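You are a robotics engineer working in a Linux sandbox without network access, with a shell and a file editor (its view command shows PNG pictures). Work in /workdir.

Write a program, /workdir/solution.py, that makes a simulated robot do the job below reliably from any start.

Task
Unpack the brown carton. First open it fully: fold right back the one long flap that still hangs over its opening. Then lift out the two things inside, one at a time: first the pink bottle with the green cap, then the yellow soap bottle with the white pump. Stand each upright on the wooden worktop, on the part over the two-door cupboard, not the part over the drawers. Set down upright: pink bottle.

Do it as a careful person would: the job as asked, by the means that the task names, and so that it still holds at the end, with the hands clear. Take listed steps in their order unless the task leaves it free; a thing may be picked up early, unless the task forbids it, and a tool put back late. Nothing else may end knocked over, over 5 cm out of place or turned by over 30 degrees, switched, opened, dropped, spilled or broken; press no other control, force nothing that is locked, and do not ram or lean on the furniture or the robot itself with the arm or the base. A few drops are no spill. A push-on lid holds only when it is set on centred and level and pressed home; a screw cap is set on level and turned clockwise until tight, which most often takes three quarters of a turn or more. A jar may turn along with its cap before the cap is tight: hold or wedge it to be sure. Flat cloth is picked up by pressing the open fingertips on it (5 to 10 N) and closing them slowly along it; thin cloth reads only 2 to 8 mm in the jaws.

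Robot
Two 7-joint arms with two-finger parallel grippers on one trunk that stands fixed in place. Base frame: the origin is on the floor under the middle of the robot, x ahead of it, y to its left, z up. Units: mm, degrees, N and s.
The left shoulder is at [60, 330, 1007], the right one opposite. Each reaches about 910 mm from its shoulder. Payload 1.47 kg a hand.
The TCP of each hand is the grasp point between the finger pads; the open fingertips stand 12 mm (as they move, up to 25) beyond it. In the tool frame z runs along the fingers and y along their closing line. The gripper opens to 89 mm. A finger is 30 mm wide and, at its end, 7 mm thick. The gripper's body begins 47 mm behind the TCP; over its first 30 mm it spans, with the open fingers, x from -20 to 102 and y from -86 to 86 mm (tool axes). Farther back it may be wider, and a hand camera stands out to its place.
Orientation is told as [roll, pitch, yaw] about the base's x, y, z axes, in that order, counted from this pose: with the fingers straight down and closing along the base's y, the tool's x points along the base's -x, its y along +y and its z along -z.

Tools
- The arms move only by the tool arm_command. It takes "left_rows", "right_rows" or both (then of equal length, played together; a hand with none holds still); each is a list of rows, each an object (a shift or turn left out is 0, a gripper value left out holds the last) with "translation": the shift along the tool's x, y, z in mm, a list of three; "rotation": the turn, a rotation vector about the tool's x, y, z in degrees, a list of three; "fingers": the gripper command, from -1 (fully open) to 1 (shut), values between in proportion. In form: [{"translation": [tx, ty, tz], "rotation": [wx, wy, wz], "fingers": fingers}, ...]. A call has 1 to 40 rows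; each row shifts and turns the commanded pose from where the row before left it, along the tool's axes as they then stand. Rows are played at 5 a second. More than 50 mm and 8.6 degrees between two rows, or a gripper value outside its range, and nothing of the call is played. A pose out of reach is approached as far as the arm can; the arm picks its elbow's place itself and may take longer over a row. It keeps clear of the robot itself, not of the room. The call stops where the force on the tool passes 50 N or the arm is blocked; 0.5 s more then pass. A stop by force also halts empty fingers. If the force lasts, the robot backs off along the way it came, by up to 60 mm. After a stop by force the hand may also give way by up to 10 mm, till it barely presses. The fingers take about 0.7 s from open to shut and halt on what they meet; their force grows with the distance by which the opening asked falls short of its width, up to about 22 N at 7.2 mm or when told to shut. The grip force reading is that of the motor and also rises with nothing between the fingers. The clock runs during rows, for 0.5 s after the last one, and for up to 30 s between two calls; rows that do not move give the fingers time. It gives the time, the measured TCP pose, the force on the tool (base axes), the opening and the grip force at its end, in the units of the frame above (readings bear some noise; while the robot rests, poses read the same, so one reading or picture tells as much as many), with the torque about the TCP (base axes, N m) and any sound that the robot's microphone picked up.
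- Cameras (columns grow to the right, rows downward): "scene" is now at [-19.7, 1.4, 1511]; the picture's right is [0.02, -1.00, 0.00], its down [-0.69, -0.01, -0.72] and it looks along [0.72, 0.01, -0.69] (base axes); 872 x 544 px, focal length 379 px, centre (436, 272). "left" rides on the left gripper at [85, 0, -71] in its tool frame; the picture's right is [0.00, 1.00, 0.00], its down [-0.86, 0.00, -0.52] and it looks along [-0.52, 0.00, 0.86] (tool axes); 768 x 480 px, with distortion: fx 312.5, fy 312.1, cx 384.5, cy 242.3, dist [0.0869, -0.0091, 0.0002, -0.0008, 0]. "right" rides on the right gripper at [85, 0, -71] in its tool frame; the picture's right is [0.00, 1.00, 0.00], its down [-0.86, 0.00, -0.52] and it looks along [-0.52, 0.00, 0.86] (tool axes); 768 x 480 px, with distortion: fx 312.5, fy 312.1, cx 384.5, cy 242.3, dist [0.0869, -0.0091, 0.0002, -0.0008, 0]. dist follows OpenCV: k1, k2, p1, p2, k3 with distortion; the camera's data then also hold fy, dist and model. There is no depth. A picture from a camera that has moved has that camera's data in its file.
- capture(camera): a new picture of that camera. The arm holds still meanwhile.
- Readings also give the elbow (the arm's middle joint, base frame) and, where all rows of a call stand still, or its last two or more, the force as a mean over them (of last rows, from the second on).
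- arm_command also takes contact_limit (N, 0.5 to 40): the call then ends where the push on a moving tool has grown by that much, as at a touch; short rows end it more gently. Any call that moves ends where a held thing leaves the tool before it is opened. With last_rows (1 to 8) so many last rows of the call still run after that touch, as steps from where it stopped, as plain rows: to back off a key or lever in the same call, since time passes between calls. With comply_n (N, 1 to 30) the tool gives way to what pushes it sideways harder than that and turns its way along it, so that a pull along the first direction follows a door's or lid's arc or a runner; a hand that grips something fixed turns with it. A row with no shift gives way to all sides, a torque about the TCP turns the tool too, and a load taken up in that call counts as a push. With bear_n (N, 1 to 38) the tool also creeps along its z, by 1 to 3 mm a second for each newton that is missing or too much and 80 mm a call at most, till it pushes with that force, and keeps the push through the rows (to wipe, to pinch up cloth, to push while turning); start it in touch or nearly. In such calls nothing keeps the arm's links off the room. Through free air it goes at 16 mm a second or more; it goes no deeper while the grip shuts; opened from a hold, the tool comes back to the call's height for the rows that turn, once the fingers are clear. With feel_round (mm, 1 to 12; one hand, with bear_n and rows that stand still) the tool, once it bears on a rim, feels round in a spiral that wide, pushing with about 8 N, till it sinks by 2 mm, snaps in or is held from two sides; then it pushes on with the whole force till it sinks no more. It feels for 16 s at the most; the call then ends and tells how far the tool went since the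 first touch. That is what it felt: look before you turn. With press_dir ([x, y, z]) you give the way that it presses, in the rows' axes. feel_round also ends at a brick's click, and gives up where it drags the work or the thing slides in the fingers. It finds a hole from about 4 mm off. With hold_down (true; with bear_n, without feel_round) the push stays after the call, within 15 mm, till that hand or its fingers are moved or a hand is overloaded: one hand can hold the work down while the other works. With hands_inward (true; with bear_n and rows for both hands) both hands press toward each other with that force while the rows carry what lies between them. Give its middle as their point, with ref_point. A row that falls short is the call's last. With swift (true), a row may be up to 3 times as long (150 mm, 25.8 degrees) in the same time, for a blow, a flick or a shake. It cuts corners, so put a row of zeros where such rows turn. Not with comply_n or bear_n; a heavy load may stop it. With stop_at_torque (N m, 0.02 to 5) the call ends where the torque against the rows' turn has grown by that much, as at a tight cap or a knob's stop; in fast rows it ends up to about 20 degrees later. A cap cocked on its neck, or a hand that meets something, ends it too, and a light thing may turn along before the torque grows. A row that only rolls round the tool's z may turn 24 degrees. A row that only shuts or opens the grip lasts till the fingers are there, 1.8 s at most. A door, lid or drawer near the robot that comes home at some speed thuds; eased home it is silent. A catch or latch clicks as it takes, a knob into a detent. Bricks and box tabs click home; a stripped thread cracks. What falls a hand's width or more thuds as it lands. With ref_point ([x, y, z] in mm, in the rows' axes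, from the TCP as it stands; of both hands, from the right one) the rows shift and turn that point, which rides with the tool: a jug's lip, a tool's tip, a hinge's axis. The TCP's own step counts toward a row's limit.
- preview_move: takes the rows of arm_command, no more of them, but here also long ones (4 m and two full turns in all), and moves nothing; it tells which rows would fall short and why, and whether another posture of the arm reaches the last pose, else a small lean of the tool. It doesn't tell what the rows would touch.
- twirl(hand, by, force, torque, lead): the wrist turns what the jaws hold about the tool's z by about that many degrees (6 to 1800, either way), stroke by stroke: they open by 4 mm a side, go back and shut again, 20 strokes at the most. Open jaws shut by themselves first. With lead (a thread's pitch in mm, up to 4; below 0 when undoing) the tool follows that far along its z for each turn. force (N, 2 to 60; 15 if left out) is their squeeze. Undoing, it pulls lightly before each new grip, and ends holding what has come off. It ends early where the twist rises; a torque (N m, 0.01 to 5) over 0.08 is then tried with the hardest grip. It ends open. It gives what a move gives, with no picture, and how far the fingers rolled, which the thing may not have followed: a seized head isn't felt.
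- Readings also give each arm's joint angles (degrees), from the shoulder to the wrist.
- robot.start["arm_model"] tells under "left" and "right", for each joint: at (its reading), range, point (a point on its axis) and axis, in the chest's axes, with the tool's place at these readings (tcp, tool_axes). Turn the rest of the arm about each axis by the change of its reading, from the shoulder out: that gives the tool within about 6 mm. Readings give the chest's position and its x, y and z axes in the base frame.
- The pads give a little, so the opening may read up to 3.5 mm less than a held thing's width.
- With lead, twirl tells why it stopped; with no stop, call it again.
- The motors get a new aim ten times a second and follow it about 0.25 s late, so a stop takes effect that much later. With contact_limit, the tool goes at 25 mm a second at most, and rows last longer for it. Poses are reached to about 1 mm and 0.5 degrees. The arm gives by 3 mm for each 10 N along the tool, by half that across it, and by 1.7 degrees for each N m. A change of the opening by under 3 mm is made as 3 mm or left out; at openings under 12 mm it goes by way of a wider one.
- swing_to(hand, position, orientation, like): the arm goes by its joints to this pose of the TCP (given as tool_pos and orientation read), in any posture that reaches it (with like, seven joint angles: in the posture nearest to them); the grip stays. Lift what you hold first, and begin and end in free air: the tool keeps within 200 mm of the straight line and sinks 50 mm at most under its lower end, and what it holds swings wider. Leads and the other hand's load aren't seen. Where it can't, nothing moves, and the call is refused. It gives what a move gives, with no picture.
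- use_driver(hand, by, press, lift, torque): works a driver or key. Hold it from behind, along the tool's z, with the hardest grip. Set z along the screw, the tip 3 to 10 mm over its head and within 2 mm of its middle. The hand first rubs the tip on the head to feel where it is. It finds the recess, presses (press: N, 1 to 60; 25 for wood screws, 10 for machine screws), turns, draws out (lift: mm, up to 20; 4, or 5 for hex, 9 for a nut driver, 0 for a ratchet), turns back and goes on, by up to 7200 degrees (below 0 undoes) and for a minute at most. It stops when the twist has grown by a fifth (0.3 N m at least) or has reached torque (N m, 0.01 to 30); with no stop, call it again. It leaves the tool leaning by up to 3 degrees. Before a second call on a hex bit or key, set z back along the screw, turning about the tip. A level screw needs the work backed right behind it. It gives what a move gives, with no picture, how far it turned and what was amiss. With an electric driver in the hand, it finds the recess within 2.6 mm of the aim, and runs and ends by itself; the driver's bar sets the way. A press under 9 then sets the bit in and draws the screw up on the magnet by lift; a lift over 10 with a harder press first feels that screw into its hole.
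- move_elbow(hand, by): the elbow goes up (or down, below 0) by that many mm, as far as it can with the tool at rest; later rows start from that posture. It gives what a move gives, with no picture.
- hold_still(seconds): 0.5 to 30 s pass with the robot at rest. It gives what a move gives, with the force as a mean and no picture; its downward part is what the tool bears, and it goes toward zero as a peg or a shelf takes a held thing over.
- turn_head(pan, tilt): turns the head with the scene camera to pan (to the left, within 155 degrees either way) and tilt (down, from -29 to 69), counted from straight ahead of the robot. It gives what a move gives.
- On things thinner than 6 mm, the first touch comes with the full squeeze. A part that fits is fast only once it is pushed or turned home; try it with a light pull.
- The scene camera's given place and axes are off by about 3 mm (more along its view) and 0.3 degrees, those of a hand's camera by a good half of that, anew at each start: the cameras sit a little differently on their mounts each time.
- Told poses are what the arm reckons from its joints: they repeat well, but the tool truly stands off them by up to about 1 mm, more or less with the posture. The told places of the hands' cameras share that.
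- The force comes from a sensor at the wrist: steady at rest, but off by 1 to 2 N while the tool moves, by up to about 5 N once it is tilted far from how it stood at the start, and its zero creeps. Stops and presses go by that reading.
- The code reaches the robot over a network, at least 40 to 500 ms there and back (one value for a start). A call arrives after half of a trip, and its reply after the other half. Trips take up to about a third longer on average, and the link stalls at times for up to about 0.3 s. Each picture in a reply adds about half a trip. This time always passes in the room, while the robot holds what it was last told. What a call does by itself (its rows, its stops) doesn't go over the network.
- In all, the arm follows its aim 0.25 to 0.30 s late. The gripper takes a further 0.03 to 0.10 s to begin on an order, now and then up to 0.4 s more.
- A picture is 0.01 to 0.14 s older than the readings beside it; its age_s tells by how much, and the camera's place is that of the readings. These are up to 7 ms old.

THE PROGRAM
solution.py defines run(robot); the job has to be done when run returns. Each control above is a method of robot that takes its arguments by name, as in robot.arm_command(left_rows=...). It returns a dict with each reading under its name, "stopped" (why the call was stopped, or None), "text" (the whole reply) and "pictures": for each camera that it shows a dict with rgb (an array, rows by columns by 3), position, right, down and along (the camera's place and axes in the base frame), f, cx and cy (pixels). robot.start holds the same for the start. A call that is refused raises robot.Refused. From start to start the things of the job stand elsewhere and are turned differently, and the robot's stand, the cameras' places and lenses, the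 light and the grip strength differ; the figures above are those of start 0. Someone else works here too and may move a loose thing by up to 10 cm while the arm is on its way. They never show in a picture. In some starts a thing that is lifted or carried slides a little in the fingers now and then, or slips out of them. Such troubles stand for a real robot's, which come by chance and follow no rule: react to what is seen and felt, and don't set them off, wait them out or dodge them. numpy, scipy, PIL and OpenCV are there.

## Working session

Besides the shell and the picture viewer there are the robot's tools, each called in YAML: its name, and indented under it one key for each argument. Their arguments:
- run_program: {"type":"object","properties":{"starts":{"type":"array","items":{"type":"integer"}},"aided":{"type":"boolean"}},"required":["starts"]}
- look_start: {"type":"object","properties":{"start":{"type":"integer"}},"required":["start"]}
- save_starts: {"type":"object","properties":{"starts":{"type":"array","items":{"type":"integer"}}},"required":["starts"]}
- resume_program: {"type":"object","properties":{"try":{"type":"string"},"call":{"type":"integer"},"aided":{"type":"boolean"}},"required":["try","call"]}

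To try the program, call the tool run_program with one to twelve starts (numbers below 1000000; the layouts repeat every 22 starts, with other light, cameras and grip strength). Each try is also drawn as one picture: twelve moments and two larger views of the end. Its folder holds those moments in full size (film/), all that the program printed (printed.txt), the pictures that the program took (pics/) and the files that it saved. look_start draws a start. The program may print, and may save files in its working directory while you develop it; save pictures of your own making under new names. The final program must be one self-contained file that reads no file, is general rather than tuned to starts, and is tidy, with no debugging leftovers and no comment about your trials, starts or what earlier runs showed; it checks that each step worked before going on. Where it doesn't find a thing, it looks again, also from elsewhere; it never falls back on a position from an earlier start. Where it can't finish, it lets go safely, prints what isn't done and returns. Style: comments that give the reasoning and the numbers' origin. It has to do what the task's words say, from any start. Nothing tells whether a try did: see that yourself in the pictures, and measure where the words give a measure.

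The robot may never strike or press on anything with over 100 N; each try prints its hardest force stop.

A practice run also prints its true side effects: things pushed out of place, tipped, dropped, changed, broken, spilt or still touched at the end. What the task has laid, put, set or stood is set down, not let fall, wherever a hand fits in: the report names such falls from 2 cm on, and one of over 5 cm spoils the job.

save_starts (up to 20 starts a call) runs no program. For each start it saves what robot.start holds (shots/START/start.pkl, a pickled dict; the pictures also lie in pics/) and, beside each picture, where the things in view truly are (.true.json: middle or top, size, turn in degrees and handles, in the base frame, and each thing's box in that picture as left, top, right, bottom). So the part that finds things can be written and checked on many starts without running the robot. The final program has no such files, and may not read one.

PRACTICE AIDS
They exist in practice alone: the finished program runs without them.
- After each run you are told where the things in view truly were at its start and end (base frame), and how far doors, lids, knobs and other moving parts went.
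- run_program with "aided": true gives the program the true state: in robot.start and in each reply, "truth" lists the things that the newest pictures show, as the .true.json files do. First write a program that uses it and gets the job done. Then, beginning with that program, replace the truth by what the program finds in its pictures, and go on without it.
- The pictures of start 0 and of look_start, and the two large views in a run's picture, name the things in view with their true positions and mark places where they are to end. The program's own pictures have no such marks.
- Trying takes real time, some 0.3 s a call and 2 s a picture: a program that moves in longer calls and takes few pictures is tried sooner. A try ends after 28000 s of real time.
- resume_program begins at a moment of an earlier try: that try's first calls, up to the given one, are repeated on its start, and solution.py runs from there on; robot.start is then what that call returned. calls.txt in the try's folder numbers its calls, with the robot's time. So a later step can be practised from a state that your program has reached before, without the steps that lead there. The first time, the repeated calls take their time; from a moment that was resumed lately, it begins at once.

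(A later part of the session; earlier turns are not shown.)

run_program:
  starts: [150,151,152,153,154,155,156,157,158,159,160,161]

```text
start 150: the program ran to its end; ended at 111 s after 64 calls; force stops 0; side effects: none; picture: runs/028_start150/film.png
truly, at the start (base frame, mm): right outer carton flap middle [776.0, -101.0, 1076.0], turned to 35.0 degrees (shut 0.0, open 170.0); conditioner bottle middle [730.0, -51.0, 972.0], turned 0.0 degrees; supply cupboard worktop top [798.0, 50.0, 870.0], turned -90.0 degrees; hand soap bottle middle [730.0, -151.0, 945.0], turned 0.0 degrees; left outer carton flap middle [616.0, -101.0, 1060.0], turned to 170.0 degrees (shut 0.0, open 170.0); rear inner carton flap middle [730.0, 50.0, 1056.0], turned to 170.0 degrees (shut 0.0, open 170.0); conditioner bottle flip lid middle [730.0, -51.0, 1075.0], turned to -0.0 degrees (shut 0.0, open 150.0)
truly, at the end (base frame, mm): right outer carton flap middle [844.0, -101.0, 1060.0], turned to 170.0 degrees (shut 0.0, open 170.0); conditioner bottle middle [723.0, 152.0, 967.0], turned 8.0 degrees; supply cupboard worktop top [798.0, 50.0, 870.0], turned -90.0 degrees; hand soap bottle middle [590.0, -316.0, 940.0], turned -29.0 degrees; soap pump middle [584.0, -317.0, 1028.0], slid to -0.0 (shut 0.0, open 13.0)
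truly, parts that move: right outer carton flap turns from 0 (shut) to 170 (open) degrees: 35 at the start, 35 to 170 on the way, 170 at the end; left outer carton flap turns from 0 (shut) to 170 (open) degrees: 170 at the start, 170 to 170 on the way, 170 at the end; rear inner carton flap turns from 0 (shut) to 170 (open) degrees: 170 at the start, 170 to 170 on the way, 170 at the end; conditioner bottle flip lid turns from 0 (shut) to 150 (open) degrees: -0 at the start, -0 to 0.1 on the way, -0 at the end; soap pump slides from 0 (shut) to 13 (open) mm: -0 at the start, -0 to -0 on the way, -0 at the end; front inner carton flap turns from 0 (shut) to 170 (open) degrees: 170 at the start, 170 to 170 on the way, 170 at the end; spray bottle trigger turns from 0 (shut) to 20 (open) degrees: -0 at the start, -0 to -0 on the way, -0 at the end; ink pad lid turns from 0 (shut) to 180 (open) degrees: 180 at the start, 180 to 180 on the way, 180 at the end
Done: the carton is open and both bottles stand on the worktop over the cupboard.

start 151: the program ran to its end; ended at 111 s after 64 calls; force stops 0; side effects: none; picture: runs/028_start151/film.png
truly, at the start (base frame, mm): right outer carton flap middle [676.0, -50.0, 1076.0], turned to 35.0 degrees (shut 0.0, open 170.0); conditioner bottle middle [630.0, 0.0, 972.0], turned 0.0 degrees; hand soap bottle middle [630.0, -100.0, 945.0], turned 0.0 degrees; left outer carton flap middle [516.0, -50.0, 1060.0], turned to 170.0 degrees (shut 0.0, open 170.0); rear inner carton flap middle [630.0, 101.0, 1056.0], turned to 170.0 degrees (shut 0.0, open 170.0); conditioner bottle flip lid middle [630.0, 0.0, 1075.0], turned to -0.0 degrees (shut 0.0, open 150.0); front inner carton flap middle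 [630.0, -201.0, 1056.0], turned to 170.0 degrees (shut 0.0, open 170.0); soap pump middle [624.0, -104.0, 1033.0], slid to -0.0 (shut 0.0, open 13.0); printed carton middle [630.0, -50.0, 961.0], turned 0.0 degrees
truly, at the end (base frame, mm): right outer carton flap middle [744.0, -50.0, 1060.0], turned to 170.0 degrees (shut 0.0, open 170.0); conditioner bottle middle [741.0, 202.0, 967.0], turned 12.0 degrees; hand soap bottle middle [592.0, -321.0, 940.0], turned -29.0 degrees; soap pump middle [585.0, -322.0, 1028.0], slid to -0.0 (shut 0.0, open 13.0); front inner carton flap middle [630.0, -201.0, 1056.0], turned to 170.0 degrees (shut 0.0, open 170.0); left outer carton flap middle [516.0, -50.0, 1060.0], turned to 170.0 degrees (shut 0.0, open 170.0)
truly, parts that move: right outer carton flap turns from 0 (shut) to 170 (open) degrees: 35 at the start, 35 to 170 on the way, 170 at the end; left outer carton flap turns from 0 (shut) to 170 (open) degrees: 170 at the start, 170 to 170 on the way, 170 at the end; rear inner carton flap turns from 0 (shut) to 170 (open) degrees: 170 at the start, 170 to 170 on the way, 170 at the end; conditioner bottle flip lid turns from 0 (shut) to 150 (open) degrees: -0 at the start, -0 to -0 on the way, -0 at the end; front inner carton flap turns from 0 (shut) to 170 (open) degrees: 170 at the start, 170 to 170 on the way, 170 at the end; soap pump slides from 0 (shut) to 13 (open) mm: -0 at the start, -0 to -0 on the way, -0 at the end; spray bottle trigger turns from 0 (shut) to 20 (open) degrees: -0 at the start, -0 to -0 on the way, -0 at the end; ink pad lid turns from 0 (shut) to 180 (open) degrees: 180 at the start, 180 to 180 on the way, 180 at the end
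Done: the carton is open and both bottles stand on the worktop over the cupboard.

start 152: the program ran to its end; ended at 118 s after 64 calls; force stops 0; side effects: none; picture: runs/028_start152/film.png
truly, at the start (base frame, mm): right outer carton flap middle [712.0, -50.0, 1076.0], turned to 35.0 degrees (shut 0.0, open 170.0); conditioner bottle middle [666.0, 0.0, 972.0], turned 0.0 degrees; hand soap bottle middle [666.0, -100.0, 945.0], turned 0.0 degrees; left outer carton flap middle [552.0, -50.0, 1060.0], turned to 170.0 degrees (shut 0.0, open 170.0); rear inner carton flap middle [666.0, 101.0, 1056.0], turned to 170.0 degrees (shut 0.0, open 170.0); conditioner bottle flip lid middle [666.0, 0.0, 1075.0], turned to -0.0 degrees (shut 0.0, open 150.0); front inner carton flap middle [666.0, -201.0, 1056.0], turned to 170.0 degrees (shut 0.0, open 170.0)
truly, at the end (base frame, mm): right outer carton flap middle [780.0, -50.0, 1060.0], turned to 170.0 degrees (shut 0.0, open 170.0); conditioner bottle middle [742.0, 197.0, 967.0], turned 14.0 degrees; hand soap bottle middle [606.0, -309.0, 940.0], turned -26.0 degrees; soap pump middle [599.0, -310.0, 1028.0], slid to -0.0 (shut 0.0, open 13.0); front inner carton flap middle [666.0, -201.0, 1056.0], turned to 170.0 degrees (shut 0.0, open 170.0)
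truly, parts that move: right outer carton flap turns from 0 (shut) to 170 (open) degrees: 35 at the start, 35 to 170 on the way, 170 at the end; left outer carton flap turns from 0 (shut) to 170 (open) degrees: 170 at the start, 170 to 170 on the way, 170 at the end; rear inner carton flap turns from 0 (shut) to 170 (open) degrees: 170 at the start, 170 to 170 on the way, 170 at the end; conditioner bottle flip lid turns from 0 (shut) to 150 (open) degrees: -0 at the start, -0 to 0.2 on the way, -0 at the end; front inner carton flap turns from 0 (shut) to 170 (open) degrees: 170 at the start, 170 to 170 on the way, 170 at the end; soap pump slides from 0 (shut) to 13 (open) mm: -0 at the start, -0 to -0 on the way, -0 at the end; spray bottle trigger turns from 0 (shut) to 20 (open) degrees: -0 at the start, -0 to -0 on the way, -0 at the end; ink pad lid turns from 0 (shut) to 180 (open) degrees: 180 at the start, 180 to 180 on the way, 180 at the end
Done: the carton is open and both bottles stand on the worktop over the cupboard.

start 153: the program ran to its end; ended at 145 s after 81 calls; force stops 0; side effects: none; picture: runs/028_start153/film.png
truly, at the start (base frame, mm): right outer carton flap middle [805.0, -50.0, 1076.0], turned to 35.0 degrees (shut 0.0, open 170.0); conditioner bottle middle [759.0, 0.0, 972.0], turned 0.0 degrees; hand soap bottle middle [759.0, -100.0, 945.0], turned 0.0 degrees; left outer carton flap middle [645.0, -50.0, 1060.0], turned to 170.0 degrees (shut 0.0, open 170.0); rear inner carton flap middle [759.0, 101.0, 1056.0], turned to 170.0 degrees (shut 0.0, open 170.0); conditioner bottle flip lid middle [759.0, 0.0, 1075.0], turned to -0.0 degrees (shut 0.0, open 150.0)
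truly, at the end (base frame, mm): right outer carton flap middle [873.0, -50.0, 1060.0], turned to 170.0 degrees (shut 0.0, open 170.0); conditioner bottle middle [755.0, 197.0, 967.0], turned 15.0 degrees; hand soap bottle middle [631.0, -279.0, 940.0], turned -23.0 degrees; soap pump middle [624.0, -280.0, 1028.0], slid to -0.0 (shut 0.0, open 13.0)
truly, parts that move: right outer carton flap turns from 0 (shut) to 170 (open) degrees: 35 at the start, 35 to 170 on the way, 170 at the end; left outer carton flap turns from 0 (shut) to 170 (open) degrees: 170 at the start, 170 to 170 on the way, 170 at the end; rear inner carton flap turns from 0 (shut) to 170 (open) degrees: 170 at the start, 170 to 170 on the way, 170 at the end; conditioner bottle flip lid turns from 0 (shut) to 150 (open) degrees: -0 at the start, -0 to 0.1 on the way, -0 at the end; soap pump slides from 0 (shut) to 13 (open) mm: -0 at the start, -0 to -0 on the way, -0 at the end; front inner carton flap turns from 0 (shut) to 170 (open) degrees: 170 at the start, 170 to 170 on the way, 170 at the end; spray bottle trigger turns from 0 (shut) to 20 (open) degrees: -0 at the start, -0 to -0 on the way, -0 at the end; ink pad lid turns from 0 (shut) to 180 (open) degrees: 180 at the start, 180 to 180 on the way, 180 at the end
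The pink bottle isn't held well; standing it back for a new hold.
Done: the carton is open and both bottles stand on the worktop over the cupboard.

start 154: the program ran to its end; ended at 109 s after 64 calls; force stops 0; side effects: none; picture: runs/028_start154/film.png
truly, at the start (base frame, mm): right outer carton flap middle [664.0, -100.0, 1076.0], turned to 35.0 degrees (shut 0.0, open 170.0); conditioner bottle middle [618.0, -50.0, 972.0], turned 0.0 degrees; hand soap bottle middle [618.0, -150.0, 945.0], turned 0.0 degrees; left outer carton flap middle [504.0, -100.0, 1060.0], turned to 170.0 degrees (shut 0.0, open 170.0); rear inner carton flap middle [618.0, 51.0, 1056.0], turned to 170.0 degrees (shut 0.0, open 170.0); conditioner bottle flip lid middle [618.0, -50.0, 1075.0], turned to -0.0 degrees (shut 0.0, open 150.0); soap pump middle [612.0, -154.0, 1033.0], slid to -0.0 (shut 0.0, open 13.0); front inner carton flap middle [618.0, -251.0, 1056.0], turned to 170.0 degrees (shut 0.0, open 170.0); printed carton middle [618.0, -100.0, 961.0], turned 0.0 degrees
truly, at the end (base frame, mm): right outer carton flap middle [732.0, -100.0, 1060.0], turned to 170.0 degrees (shut 0.0, open 170.0); conditioner bottle middle [741.0, 165.0, 967.0], turned 14.0 degrees; hand soap bottle middle [590.0, -375.0, 940.0], turned -33.0 degrees; soap pump middle [583.0, -375.0, 1028.0], slid to -0.0 (shut 0.0, open 13.0); front inner carton flap middle [618.0, -251.0, 1056.0], turned to 170.0 degrees (shut 0.0, open 170.0); left outer carton flap middle [504.0, -100.0, 1060.0], turned to 170.0 degrees (shut 0.0, open 170.0)
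truly, parts that move: right outer carton flap turns from 0 (shut) to 170 (open) degrees: 35 at the start, 35 to 170 on the way, 170 at the end; left outer carton flap turns from 0 (shut) to 170 (open) degrees: 170 at the start, 170 to 170 on the way, 170 at the end; rear inner carton flap turns from 0 (shut) to 170 (open) degrees: 170 at the start, 170 to 170 on the way, 170 at the end; conditioner bottle flip lid turns from 0 (shut) to 150 (open) degrees: -0 at the start, -0 to -0 on the way, -0 at the end; soap pump slides from 0 (shut) to 13 (open) mm: -0 at the start, -0 to -0 on the way, -0 at the end; front inner carton flap turns from 0 (shut) to 170 (open) degrees: 170 at the start, 170 to 170 on the way, 170 at the end; spray bottle trigger turns from 0 (shut) to 20 (open) degrees: -0 at the start, -0 to -0 on the way, -0 at the end; ink pad lid turns from 0 (shut) to 180 (open) degrees: 180 at the start, 180 to 180 on the way, 180 at the end
Done: the carton is open and both bottles stand on the worktop over the cupboard.

start 155: the program ran to its end; ended at 130 s after 64 calls; force stops 0; side effects: none; picture: runs/028_start155/film.png
truly, at the start (base frame, mm): right outer carton flap middle [733.0, -50.0, 1076.0], turned to 35.0 degrees (shut 0.0, open 170.0); conditioner bottle middle [687.0, 0.0, 972.0], turned 0.0 degrees; hand soap bottle middle [687.0, -100.0, 945.0], turned 0.0 degrees; left outer carton flap middle [573.0, -50.0, 1060.0], turned to 170.0 degrees (shut 0.0, open 170.0); rear inner carton flap middle [687.0, 101.0, 1056.0], turned to 170.0 degrees (shut 0.0, open 170.0); conditioner bottle flip lid middle [687.0, 0.0, 1075.0], turned to -0.0 degrees (shut 0.0, open 150.0); front inner carton flap middle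 [687.0, -201.0, 1056.0], turned to 170.0 degrees (shut 0.0, open 170.0); soap pump middle [681.0, -104.0, 1033.0], slid to -0.0 (shut 0.0, open 13.0)
truly, at the end (base frame, mm): right outer carton flap middle [801.0, -50.0, 1060.0], turned to 170.0 degrees (shut 0.0, open 170.0); conditioner bottle middle [739.0, 198.0, 967.0], turned 14.0 degrees; hand soap bottle middle [608.0, -300.0, 940.0], turned -27.0 degrees; soap pump middle [601.0, -300.0, 1028.0], slid to -0.0 (shut 0.0, open 13.0)
truly, parts that move: right outer carton flap turns from 0 (shut) to 170 (open) degrees: 35 at the start, 35 to 170 on the way, 170 at the end; left outer carton flap turns from 0 (shut) to 170 (open) degrees: 170 at the start, 170 to 170 on the way, 170 at the end; rear inner carton flap turns from 0 (shut) to 170 (open) degrees: 170 at the start, 170 to 170 on the way, 170 at the end; conditioner bottle flip lid turns from 0 (shut) to 150 (open) degrees: -0 at the start, -0 to -0 on the way, -0 at the end; front inner carton flap turns from 0 (shut) to 170 (open) degrees: 170 at the start, 170 to 170 on the way, 170 at the end; soap pump slides from 0 (shut) to 13 (open) mm: -0 at the start, -0 to -0 on the way, -0 at the end; spray bottle trigger turns from 0 (shut) to 20 (open) degrees: -0 at the start, -0 to -0 on the way, -0 at the end; ink pad lid turns from 0 (shut) to 180 (open) degrees: 180 at the start, 180 to 180 on the way, 180 at the end
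Done: the carton is open and both bottles stand on the worktop over the cupboard.

start 156: the program ran to its end; ended at 118 s after 64 calls; force stops 0; side effects: none; picture: runs/028_start156/film.png
truly, at the start (base frame, mm): right outer carton flap middle [713.0, -100.0, 1076.0], turned to 35.0 degrees (shut 0.0, open 170.0); conditioner bottle middle [667.0, -50.0, 972.0], turned 0.0 degrees; hand soap bottle middle [667.0, -150.0, 945.0], turned 0.0 degrees; left outer carton flap middle [553.0, -100.0, 1060.0], turned to 170.0 degrees (shut 0.0, open 170.0); rear inner carton flap middle [667.0, 51.0, 1056.0], turned to 170.0 degrees (shut 0.0, open 170.0)
truly, at the end (base frame, mm): right outer carton flap middle [781.0, -100.0, 1060.0], turned to 170.0 degrees (shut 0.0, open 170.0); conditioner bottle middle [746.0, 144.0, 967.0], turned 12.0 degrees; hand soap bottle middle [602.0, -356.0, 940.0], turned -30.0 degrees; soap pump middle [596.0, -356.0, 1028.0], slid to -0.0 (shut 0.0, open 13.0); front inner carton flap middle [667.0, -251.0, 1056.0], turned to 170.0 degrees (shut 0.0, open 170.0); left outer carton flap middle [553.0, -100.0, 1060.0], turned to 170.0 degrees (shut 0.0, open 170.0)
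truly, parts that move: right outer carton flap turns from 0 (shut) to 170 (open) degrees: 35 at the start, 35 to 170 on the way, 170 at the end; left outer carton flap turns from 0 (shut) to 170 (open) degrees: 170 at the start, 170 to 170 on the way, 170 at the end; rear inner carton flap turns from 0 (shut) to 170 (open) degrees: 170 at the start, 170 to 170 on the way, 170 at the end; front inner carton flap turns from 0 (shut) to 170 (open) degrees: 170 at the start, 170 to 170 on the way, 170 at the end; conditioner bottle flip lid turns from 0 (shut) to 150 (open) degrees: -0 at the start, -0 to -0 on the way, -0 at the end; soap pump slides from 0 (shut) to 13 (open) mm: -0 at the start, -0 to -0 on the way, -0 at the end; spray bottle trigger turns from 0 (shut) to 20 (open) degrees: -0 at the start, -0 to -0 on the way, -0 at the end; ink pad lid turns from 0 (shut) to 180 (open) degrees: 180 at the start, 180 to 180 on the way, 180 at the end
Done: the carton is open and both bottles stand on the worktop over the cupboard.

start 157: the program ran to its end; ended at 207 s after 114 calls; force stops 0; side effects: none; picture: runs/028_start157/film.png
truly, at the start (base frame, mm): right outer carton flap middle [747.0, -50.0, 1076.0], turned to 35.0 degrees (shut 0.0, open 170.0); conditioner bottle middle [701.0, 0.0, 972.0], turned 0.0 degrees; hand soap bottle middle [701.0, -100.0, 945.0], turned 0.0 degrees; left outer carton flap middle [587.0, -50.0, 1060.0], turned to 170.0 degrees (shut 0.0, open 170.0)
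truly, at the end (base frame, mm): right outer carton flap middle [815.0, -50.0, 1060.0], turned to 170.0 degrees (shut 0.0, open 170.0); conditioner bottle middle [772.0, 227.0, 967.0], turned -83.0 degrees; supply cupboard worktop top [848.0, 50.0, 870.0], turned -90.0 degrees; hand soap bottle middle [637.0, -314.0, 940.0], turned -19.0 degrees; soap pump middle [631.0, -316.0, 1028.0], slid to -0.0 (shut 0.0, open 13.0)
truly, parts that move: right outer carton flap turns from 0 (shut) to 170 (open) degrees: 35 at the start, 35 to 170 on the way, 170 at the end; left outer carton flap turns from 0 (shut) to 170 (open) degrees: 170 at the start, 170 to 170 on the way, 170 at the end; conditioner bottle flip lid turns from 0 (shut) to 150 (open) degrees: -0 at the start, -0 to -0 on the way, -0 at the end; soap pump slides from 0 (shut) to 13 (open) mm: -0 at the start, -0 to -0 on the way, -0 at the end; front inner carton flap turns from 0 (shut) to 170 (open) degrees: 170 at the start, 170 to 170 on the way, 170 at the end; rear inner carton flap turns from 0 (shut) to 170 (open) degrees: 170 at the start, 170 to 170 on the way, 170 at the end; spray bottle trigger turns from 0 (shut) to 20 (open) degrees: -0 at the start, -0 to -0 on the way, -0 at the end; ink pad lid turns from 0 (shut) to 180 (open) degrees: 180 at the start, 180 to 180 on the way, 180 at the end
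The pink bottle slipped out of the fingers; taking it again.
The pink bottle isn't held well; standing it back for a new hold.
Looking for it, as the pink bottle slipped out of the fingers.
Done: the carton is open and both bottles stand on the worktop over the cupboard.

start 158: the program ran to its end; ended at 122 s after 64 calls; force stops 0; side effects: none; picture: runs/028_start158/film.png
truly, at the start (base frame, mm): right outer carton flap middle [706.0, -50.0, 1076.0], turned to 35.0 degrees (shut 0.0, open 170.0); conditioner bottle middle [660.0, 0.0, 972.0], turned 0.0 degrees; hand soap bottle middle [660.0, -100.0, 945.0], turned 0.0 degrees; left outer carton flap middle [546.0, -50.0, 1060.0], turned to 170.0 degrees (shut 0.0, open 170.0); rear inner carton flap middle [660.0, 101.0, 1056.0], turned to 170.0 degrees (shut 0.0, open 170.0); conditioner bottle flip lid middle [660.0, 0.0, 1075.0], turned to -0.0 degrees (shut 0.0, open 150.0); soap pump middle [654.0, -104.0, 1033.0], slid to -0.0 (shut 0.0, open 13.0); front inner carton flap middle [660.0, -201.0, 1056.0], turned to 170.0 degrees (shut 0.0, open 170.0)
truly, at the end (base frame, mm): right outer carton flap middle [774.0, -50.0, 1060.0], turned to 170.0 degrees (shut 0.0, open 170.0); conditioner bottle middle [743.0, 198.0, 967.0], turned 16.0 degrees; hand soap bottle middle [601.0, -308.0, 940.0], turned -27.0 degrees; soap pump middle [594.0, -309.0, 1028.0], slid to -0.0 (shut 0.0, open 13.0); front inner carton flap middle [660.0, -201.0, 1056.0], turned to 170.0 degrees (shut 0.0, open 170.0)
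truly, parts that move: right outer carton flap turns from 0 (shut) to 170 (open) degrees: 35 at the start, 35 to 170 on the way, 170 at the end; left outer carton flap turns from 0 (shut) to 170 (open) degrees: 170 at the start, 170 to 170 on the way, 170 at the end; rear inner carton flap turns from 0 (shut) to 170 (open) degrees: 170 at the start, 170 to 170 on the way, 170 at the end; conditioner bottle flip lid turns from 0 (shut) to 150 (open) degrees: -0 at the start, -0 to 0.1 on the way, -0 at the end; soap pump slides from 0 (shut) to 13 (open) mm: -0 at the start, -0 to -0 on the way, -0 at the end; front inner carton flap turns from 0 (shut) to 170 (open) degrees: 170 at the start, 170 to 170 on the way, 170 at the end; spray bottle trigger turns from 0 (shut) to 20 (open) degrees: -0 at the start, -0 to -0 on the way, -0 at the end; ink pad lid turns from 0 (shut) to 180 (open) degrees: 180 at the start, 180 to 180 on the way, 180 at the end
Done: the carton is open and both bottles stand on the worktop over the cupboard.

start 159: the program ran to its end; ended at 128 s after 82 calls; force stops 0; side effects: none; picture: runs/028_start159/film.png
truly, at the start (base frame, mm): right outer carton flap middle [664.0, -50.0, 1076.0], turned to 35.0 degrees (shut 0.0, open 170.0); conditioner bottle middle [618.0, 0.0, 972.0], turned 0.0 degrees; hand soap bottle middle [618.0, -100.0, 945.0], turned 0.0 degrees; left outer carton flap middle [504.0, -50.0, 1060.0], turned to 170.0 degrees (shut 0.0, open 170.0); conditioner bottle flip lid middle [618.0, 0.0, 1075.0], turned to -0.0 degrees (shut 0.0, open 150.0); soap pump middle [612.0, -104.0, 1033.0], slid to -0.0 (shut 0.0, open 13.0); front inner carton flap middle [618.0, -201.0, 1056.0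], turned to 170.0 degrees (shut 0.0, open 170.0); rear inner carton flap middle [618.0, 101.0, 1056.0], turned to 170.0 degrees (shut 0.0, open 170.0)
truly, at the end (base frame, mm): right outer carton flap middle [732.0, -50.0, 1060.0], turned to 170.0 degrees (shut 0.0, open 170.0); conditioner bottle middle [738.0, 223.0, 967.0], turned 18.0 degrees; supply cupboard worktop top [798.0, 50.0, 870.0], turned -90.0 degrees; hand soap bottle middle [588.0, -327.0, 940.0], turned -25.0 degrees; soap pump middle [581.0, -328.0, 1028.0], slid to -0.0 (shut 0.0, open 13.0); front inner carton flap middle [618.0, -201.0, 1056.0], turned to 170.0 degrees (shut 0.0, open 170.0); left outer carton flap middle [504.0, -50.0, 1060.0], turned to 170.0 degrees (shut 0.0, open 170.0)
truly, parts that move: right outer carton flap turns from 0 (shut) to 170 (open) degrees: 35 at the start, 35 to 170 on the way, 170 at the end; left outer carton flap turns from 0 (shut) to 170 (open) degrees: 170 at the start, 170 to 170 on the way, 170 at the end; conditioner bottle flip lid turns from 0 (shut) to 150 (open) degrees: -0 at the start, -0 to 0.1 on the way, -0 at the end; soap pump slides from 0 (shut) to 13 (open) mm: -0 at the start, -0 to -0 on the way, -0 at the end; front inner carton flap turns from 0 (shut) to 170 (open) degrees: 170 at the start, 170 to 170 on the way, 170 at the end; rear inner carton flap turns from 0 (shut) to 170 (open) degrees: 170 at the start, 170 to 170 on the way, 170 at the end; spray bottle trigger turns from 0 (shut) to 20 (open) degrees: -0 at the start, -0 to -0 on the way, -0 at the end; ink pad lid turns from 0 (shut) to 180 (open) degrees: 180 at the start, 180 to 180 on the way, 180 at the end
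The pink bottle slipped out of the fingers; taking it again.
Looking for it, as the pink bottle slipped out of the fingers.
Done: the carton is open and both bottles stand on the worktop over the cupboard.

start 160: the program ran to its end; ended at 118 s after 64 calls; force stops 0; side effects: none; picture: runs/028_start160/film.png
truly, at the start (base frame, mm): right outer carton flap middle [649.0, -50.0, 1076.0], turned to 35.0 degrees (shut 0.0, open 170.0); conditioner bottle middle [603.0, 0.0, 972.0], turned 0.0 degrees; hand soap bottle middle [603.0, -100.0, 945.0], turned 0.0 degrees; left outer carton flap middle [489.0, -50.0, 1060.0], turned to 170.0 degrees (shut 0.0, open 170.0); front inner carton flap middle [603.0, -201.0, 1056.0], turned to 170.0 degrees (shut 0.0, open 170.0); soap pump middle [597.0, -104.0, 1033.0], slid to -0.0 (shut 0.0, open 13.0); conditioner bottle flip lid middle [603.0, 0.0, 1075.0], turned to -0.0 degrees (shut 0.0, open 150.0); rear inner carton flap middle [603.0, 101.0, 1056.0], turned to 170.0 degrees (shut 0.0, open 170.0); printed carton middle [603.0, -50.0, 961.0], turned 0.0 degrees
truly, at the end (base frame, mm): right outer carton flap middle [717.0, -50.0, 1060.0], turned to 170.0 degrees (shut 0.0, open 170.0); conditioner bottle middle [736.0, 243.0, 967.0], turned 19.0 degrees; hand soap bottle middle [588.0, -334.0, 940.0], turned -25.0 degrees; soap pump middle [581.0, -335.0, 1028.0], slid to -0.0 (shut 0.0, open 13.0); front inner carton flap middle [603.0, -201.0, 1056.0], turned to 170.0 degrees (shut 0.0, open 170.0); left outer carton flap middle [489.0, -50.0, 1060.0], turned to 170.0 degrees (shut 0.0, open 170.0); rear inner carton flap middle [603.0, 101.0, 1056.0], turned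 to 170.0 degrees (shut 0.0, open 170.0)
truly, parts that move: right outer carton flap turns from 0 (shut) to 170 (open) degrees: 35 at the start, 35 to 170 on the way, 170 at the end; left outer carton flap turns from 0 (shut) to 170 (open) degrees: 170 at the start, 170 to 170 on the way, 170 at the end; front inner carton flap turns from 0 (shut) to 170 (open) degrees: 170 at the start, 170 to 170 on the way, 170 at the end; soap pump slides from 0 (shut) to 13 (open) mm: -0 at the start, -0 to -0 on the way, -0 at the end; conditioner bottle flip lid turns from 0 (shut) to 150 (open) degrees: -0 at the start, -0 to 0.1 on the way, -0 at the end; rear inner carton flap turns from 0 (shut) to 170 (open) degrees: 170 at the start, 170 to 170 on the way, 170 at the end; spray bottle trigger turns from 0 (shut) to 20 (open) degrees: -0 at the start, -0 to -0 on the way, -0 at the end; ink pad lid turns from 0 (shut) to 180 (open) degrees: 180 at the start, 180 to 180 on the way, 180 at the end
Done: the carton is open and both bottles stand on the worktop over the cupboard.

start 161: the program ran to its end; ended at 128 s after 64 calls; force stops 0; side effects: none; picture: runs/028_start161/film.png
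truly, at the start (base frame, mm): right outer carton flap middle [732.0, 0.0, 1076.0], turned to 35.0 degrees (shut 0.0, open 170.0); conditioner bottle middle [686.0, 50.0, 972.0], turned 0.0 degrees; hand soap bottle middle [686.0, -50.0, 945.0], turned 0.0 degrees; left outer carton flap middle [572.0, 0.0, 1060.0], turned to 170.0 degrees (shut 0.0, open 170.0); front inner carton flap middle [686.0, -151.0, 1056.0], turned to 170.0 degrees (shut 0.0, open 170.0); soap pump middle [680.0, -54.0, 1033.0], slid to -0.0 (shut 0.0, open 13.0); conditioner bottle flip lid middle [686.0, 50.0, 1075.0], turned to -0.0 degrees (shut 0.0, open 150.0)
truly, at the end (base frame, mm): right outer carton flap middle [800.0, 0.0, 1060.0], turned to 170.0 degrees (shut 0.0, open 170.0); conditioner bottle middle [742.0, 247.0, 967.0], turned 20.0 degrees; hand soap bottle middle [623.0, -254.0, 940.0], turned -23.0 degrees; soap pump middle [617.0, -255.0, 1028.0], slid to -0.0 (shut 0.0, open 13.0)
truly, parts that move: right outer carton flap turns from 0 (shut) to 170 (open) degrees: 35 at the start, 35 to 170 on the way, 170 at the end; left outer carton flap turns from 0 (shut) to 170 (open) degrees: 170 at the start, 170 to 170 on the way, 170 at the end; front inner carton flap turns from 0 (shut) to 170 (open) degrees: 170 at the start, 170 to 170 on the way, 170 at the end; soap pump slides from 0 (shut) to 13 (open) mm: -0 at the start, -0 to -0 on the way, -0 at the end; conditioner bottle flip lid turns from 0 (shut) to 150 (open) degrees: -0 at the start, -0 to 0.1 on the way, -0 at the end; rear inner carton flap turns from 0 (shut) to 170 (open) degrees: 170 at the start, 170 to 170 on the way, 170 at the end; spray bottle trigger turns from 0 (shut) to 20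 (open) degrees: -0 at the start, -0 to -0 on the way, -0 at the end; ink pad lid turns from 0 (shut) to 180 (open) degrees: 180 at the start, 180 to 180 on the way, 180 at the end
Done: the carton is open and both bottles stand on the worktop over the cupboard.
```

View /workdir/runs/028_start157/film.png

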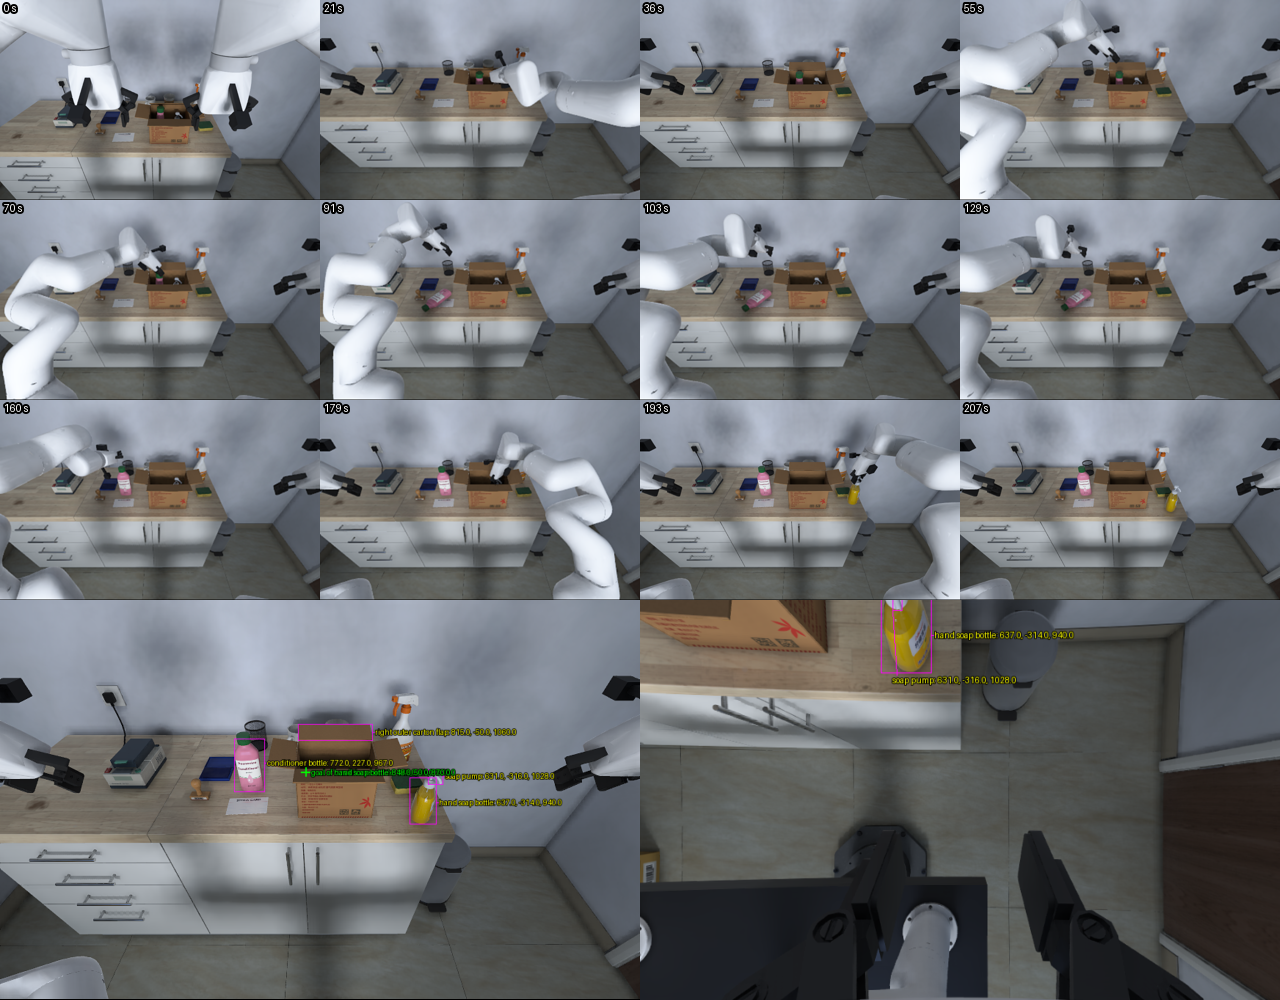

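View /workdir/runs/028_start159/film.png

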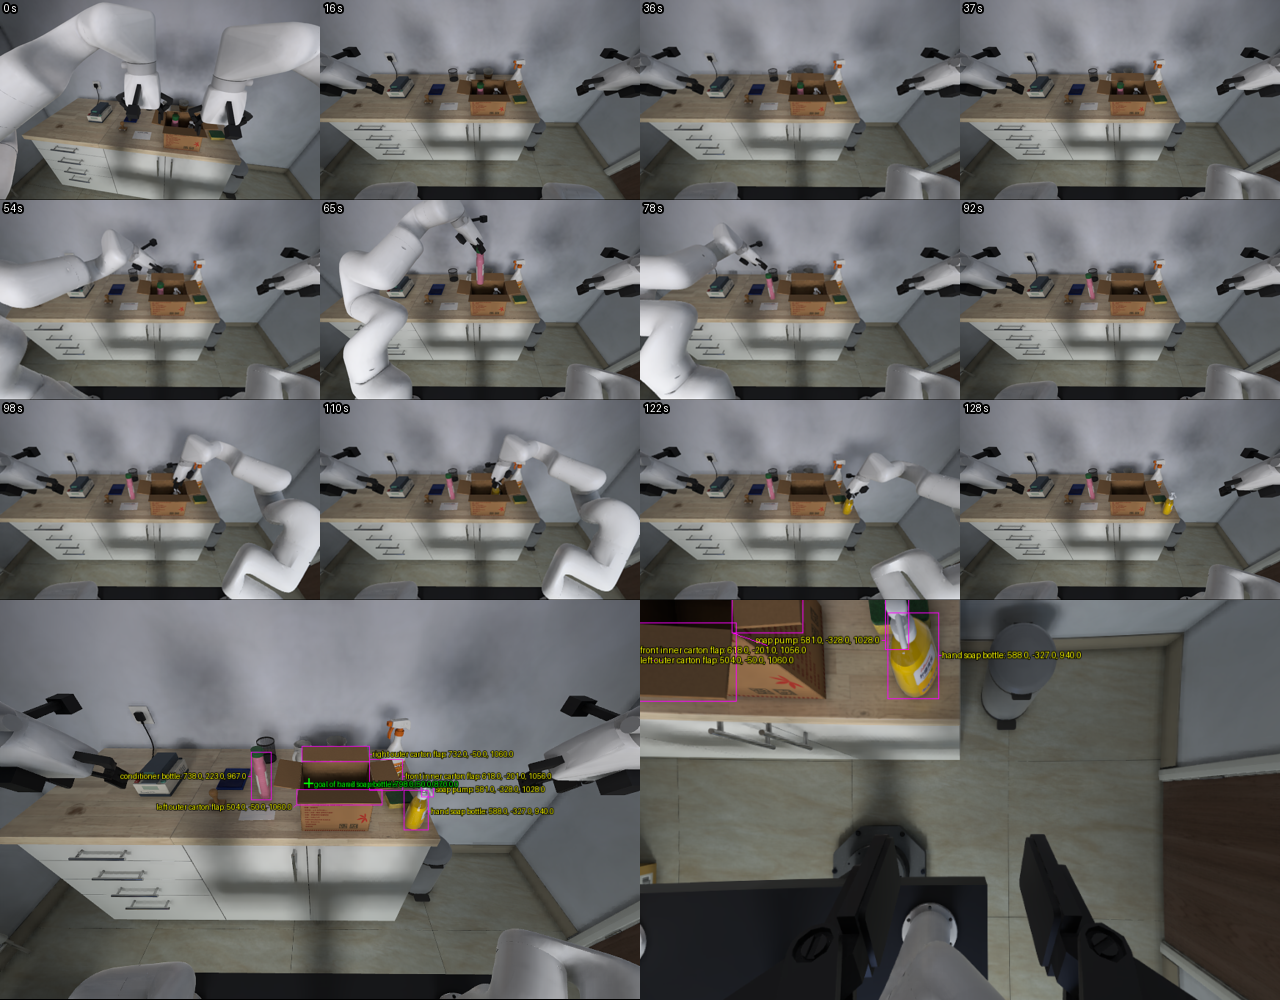

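```bash
cd /workdir; sed -n 25,100p runs/028_start157/calls.txt | cut -c1-170; echo; sed -n 25,70p runs/028_start159/calls.txt | cut -c1-170; ls runs/028_start159/pics
```

```text
25 43.1 s capture
26 46.7 s arm_command
27 48.9 s arm_command
28 49.1 s capture
29 50.8 s arm_command
30 53.2 s arm_command
31 54.7 s arm_command
32 55.9 s arm_command
33 56.0 s capture
34 57.3 s arm_command
35 57.5 s capture
36 61.1 s arm_command
37 63.1 s arm_command
38 63.2 s capture
39 64.9 s arm_command
40 65.0 s capture
41 65.2 s capture
42 65.4 s capture
43 70.5 s arm_command
44 71.7 s arm_command
45 73.5 s arm_command
46 74.6 s arm_command
47 74.7 s capture
48 76.1 s arm_command
49 76.2 s capture
50 79.8 s arm_command
51 81.8 s arm_command
52 81.9 s capture
53 83.6 s arm_command
54 83.7 s capture
55 85.6 s arm_command
56 85.7 s capture
57 86.0 s capture
58 89.4 s arm_command
59 91.0 s arm_command
60 92.4 s arm_command
61 96.2 s arm_command
62 96.4 s capture
63 99.6 s arm_command
64 99.8 s capture
65 103.2 s preview_move
66 105.6 s arm_command
67 108.1 s arm_command
68 110.0 s arm_command
69 112.3 s arm_command
70 114.7 s arm_command
71 116.2 s arm_command
72 117.4 s arm_command
73 118.5 s arm_command
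74 121.6 s arm_command
75 121.7 s capture
76 125.6 s arm_command
77 125.8 s capture
78 129.0 s preview_move
79 132.4 s arm_command
80 134.9 s arm_command
81 136.6 s arm_command
82 152.3 s arm_command
83 153.9 s arm_command
84 156.1 s arm_command
85 157.7 s arm_command
86 158.7 s arm_command
87 160.5 s arm_command
88 164.3 s arm_command
89 167.4 s arm_command
90 167.5 s capture
91 167.7 s capture
92 168.0 s capture
93 172.1 s arm_command
94 172.2 s capture
95 174.5 s arm_command
96 174.7 s capture
97 179.0 s arm_command
98 180.3 s arm_command
99 181.3 s arm_command
100 183.3 s arm_command

25 43.0 s capture
26 46.5 s arm_command
27 47.9 s arm_command
28 48.0 s capture
29 49.7 s arm_command
30 51.3 s arm_command
31 52.7 s arm_command
32 53.9 s arm_command
33 54.0 s capture
34 55.4 s arm_command
35 55.5 s capture
36 59.0 s arm_command
37 60.5 s arm_command
38 60.5 s capture
39 62.2 s arm_command
40 62.3 s capture
41 64.4 s arm_command
42 64.5 s capture
43 64.6 s capture
44 68.5 s arm_command
45 68.6 s capture
46 71.6 s arm_command
47 71.7 s capture
48 74.7 s arm_command
49 76.3 s arm_command
50 77.7 s arm_command
51 79.3 s arm_command
52 82.1 s arm_command
53 82.2 s capture
54 85.3 s arm_command
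55 85.4 s capture
56 88.6 s arm_command
57 92.2 s arm_command
58 92.3 s capture
59 92.4 s capture
60 92.6 s capture
61 95.4 s arm_command
62 95.5 s capture
63 97.7 s arm_command
64 97.8 s capture
65 101.2 s arm_command
66 102.7 s arm_command
67 103.7 s arm_command
68 106.6 s arm_command
69 107.5 s arm_command
70 108.7 s arm_command
000_left.json
000_left.png
000_right.json
000_right.png
000_scene.json
000_scene.png
010_scene.json
010_scene.png
012_right.json
012_right.png
014_right.json
014_right.png
022_right.json
022_right.png
025_scene.json
025_scene.png
026_scene.json
026_scene.png
028_left.json
028_left.png
031_left.json
031_left.png
035_left.json
035_left.png
041_left.json
041_left.png
043_left.json
043_left.png
047_left.json
047_left.png
049_left.json
049_left.png
052_left.json
052_left.png
053_scene.json
053_scene.png
055_scene.json
055_scene.png
057_scene.json
057_scene.png
064_scene.json
064_scene.png
066_left.json
066_left.png
070_scene.json
070_scene.png
071_scene.json
071_scene.png
072_scene.json
072_scene.png
074_right.json
074_right.png
077_right.json
077_right.png
088_scene.json
088_scene.png
090_scene.json
090_scene.png
097_scene.json
097_scene.png
098_scene.json
098_scene.png
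```

```bash
cd /workdir && ls runs/028_start159 runs/028_start159/film; python - <<'P'
from PIL import Image
ims=[Image.open(f'runs/028_start159/pics/{n}_scene.png').crop((280,60,520,300)).resize((480,480),Image.LANCZOS) for n in ('055','057','064')]
o=Image.new('RGB',(1440,480))
for i,m in enumerate(ims): o.paste(m,(480*i,0))
o.save('/tmp/v159.png')
P
grep -rhi "fall\|fell" runs/*/printed.txt | sort | uniq -c | sort -rn | head
```

```text
runs/028_start159:
calls.txt
film
film.png
pics
printed.txt
solution.py

runs/028_start159/film:
00_0s.png
01_16s.png
02_36s.png
03_37s.png
04_54s.png
05_65s.png
06_78s.png
07_92s.png
08_98s.png
09_110s.png
10_122s.png
11_128s.png
      2 Stopped, as the pink bottle fell out of the fingers. Not done: stand the pink bottle on the worktop; stand the soap bottle on the worktop.
      1 {'stopped': None, 'text': 'left hand would fall short: row 2, 3 (row 2: the arm is stretched; short by 278.0 mm and 0.0 degrees; another posture of the arm reaches the last pose)', 'left hand would fall short': 'row 2, 3 (row 2: the arm is stretched; short by 278.0 mm and 0.0 degrees; another posture of the arm reaches the last pose)'} 1.626868724822998
      1 {'stopped': None, 'text': "left hand would fall short: row 2 (row 2: the arm would meet the robot's body; short by 0.0 mm and 28.0 degrees; another posture of the arm reaches the last pose)", 'left hand would fall short': "row 2 (row 2: the arm would meet the robot's body; short by 0.0 mm and 28.0 degrees; another posture of the arm reaches the last pose)"} 2.799133062362671
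      1 Stopped, as the soap bottle fell out of the fingers. Not done: stand the soap bottle on the worktop.
      1 <run_path>.Fell: the pink bottle slipped out of the fingers
      1     raise Fell(f"the {self.hold.grip.kind.name} slipped out of the fingers")
```

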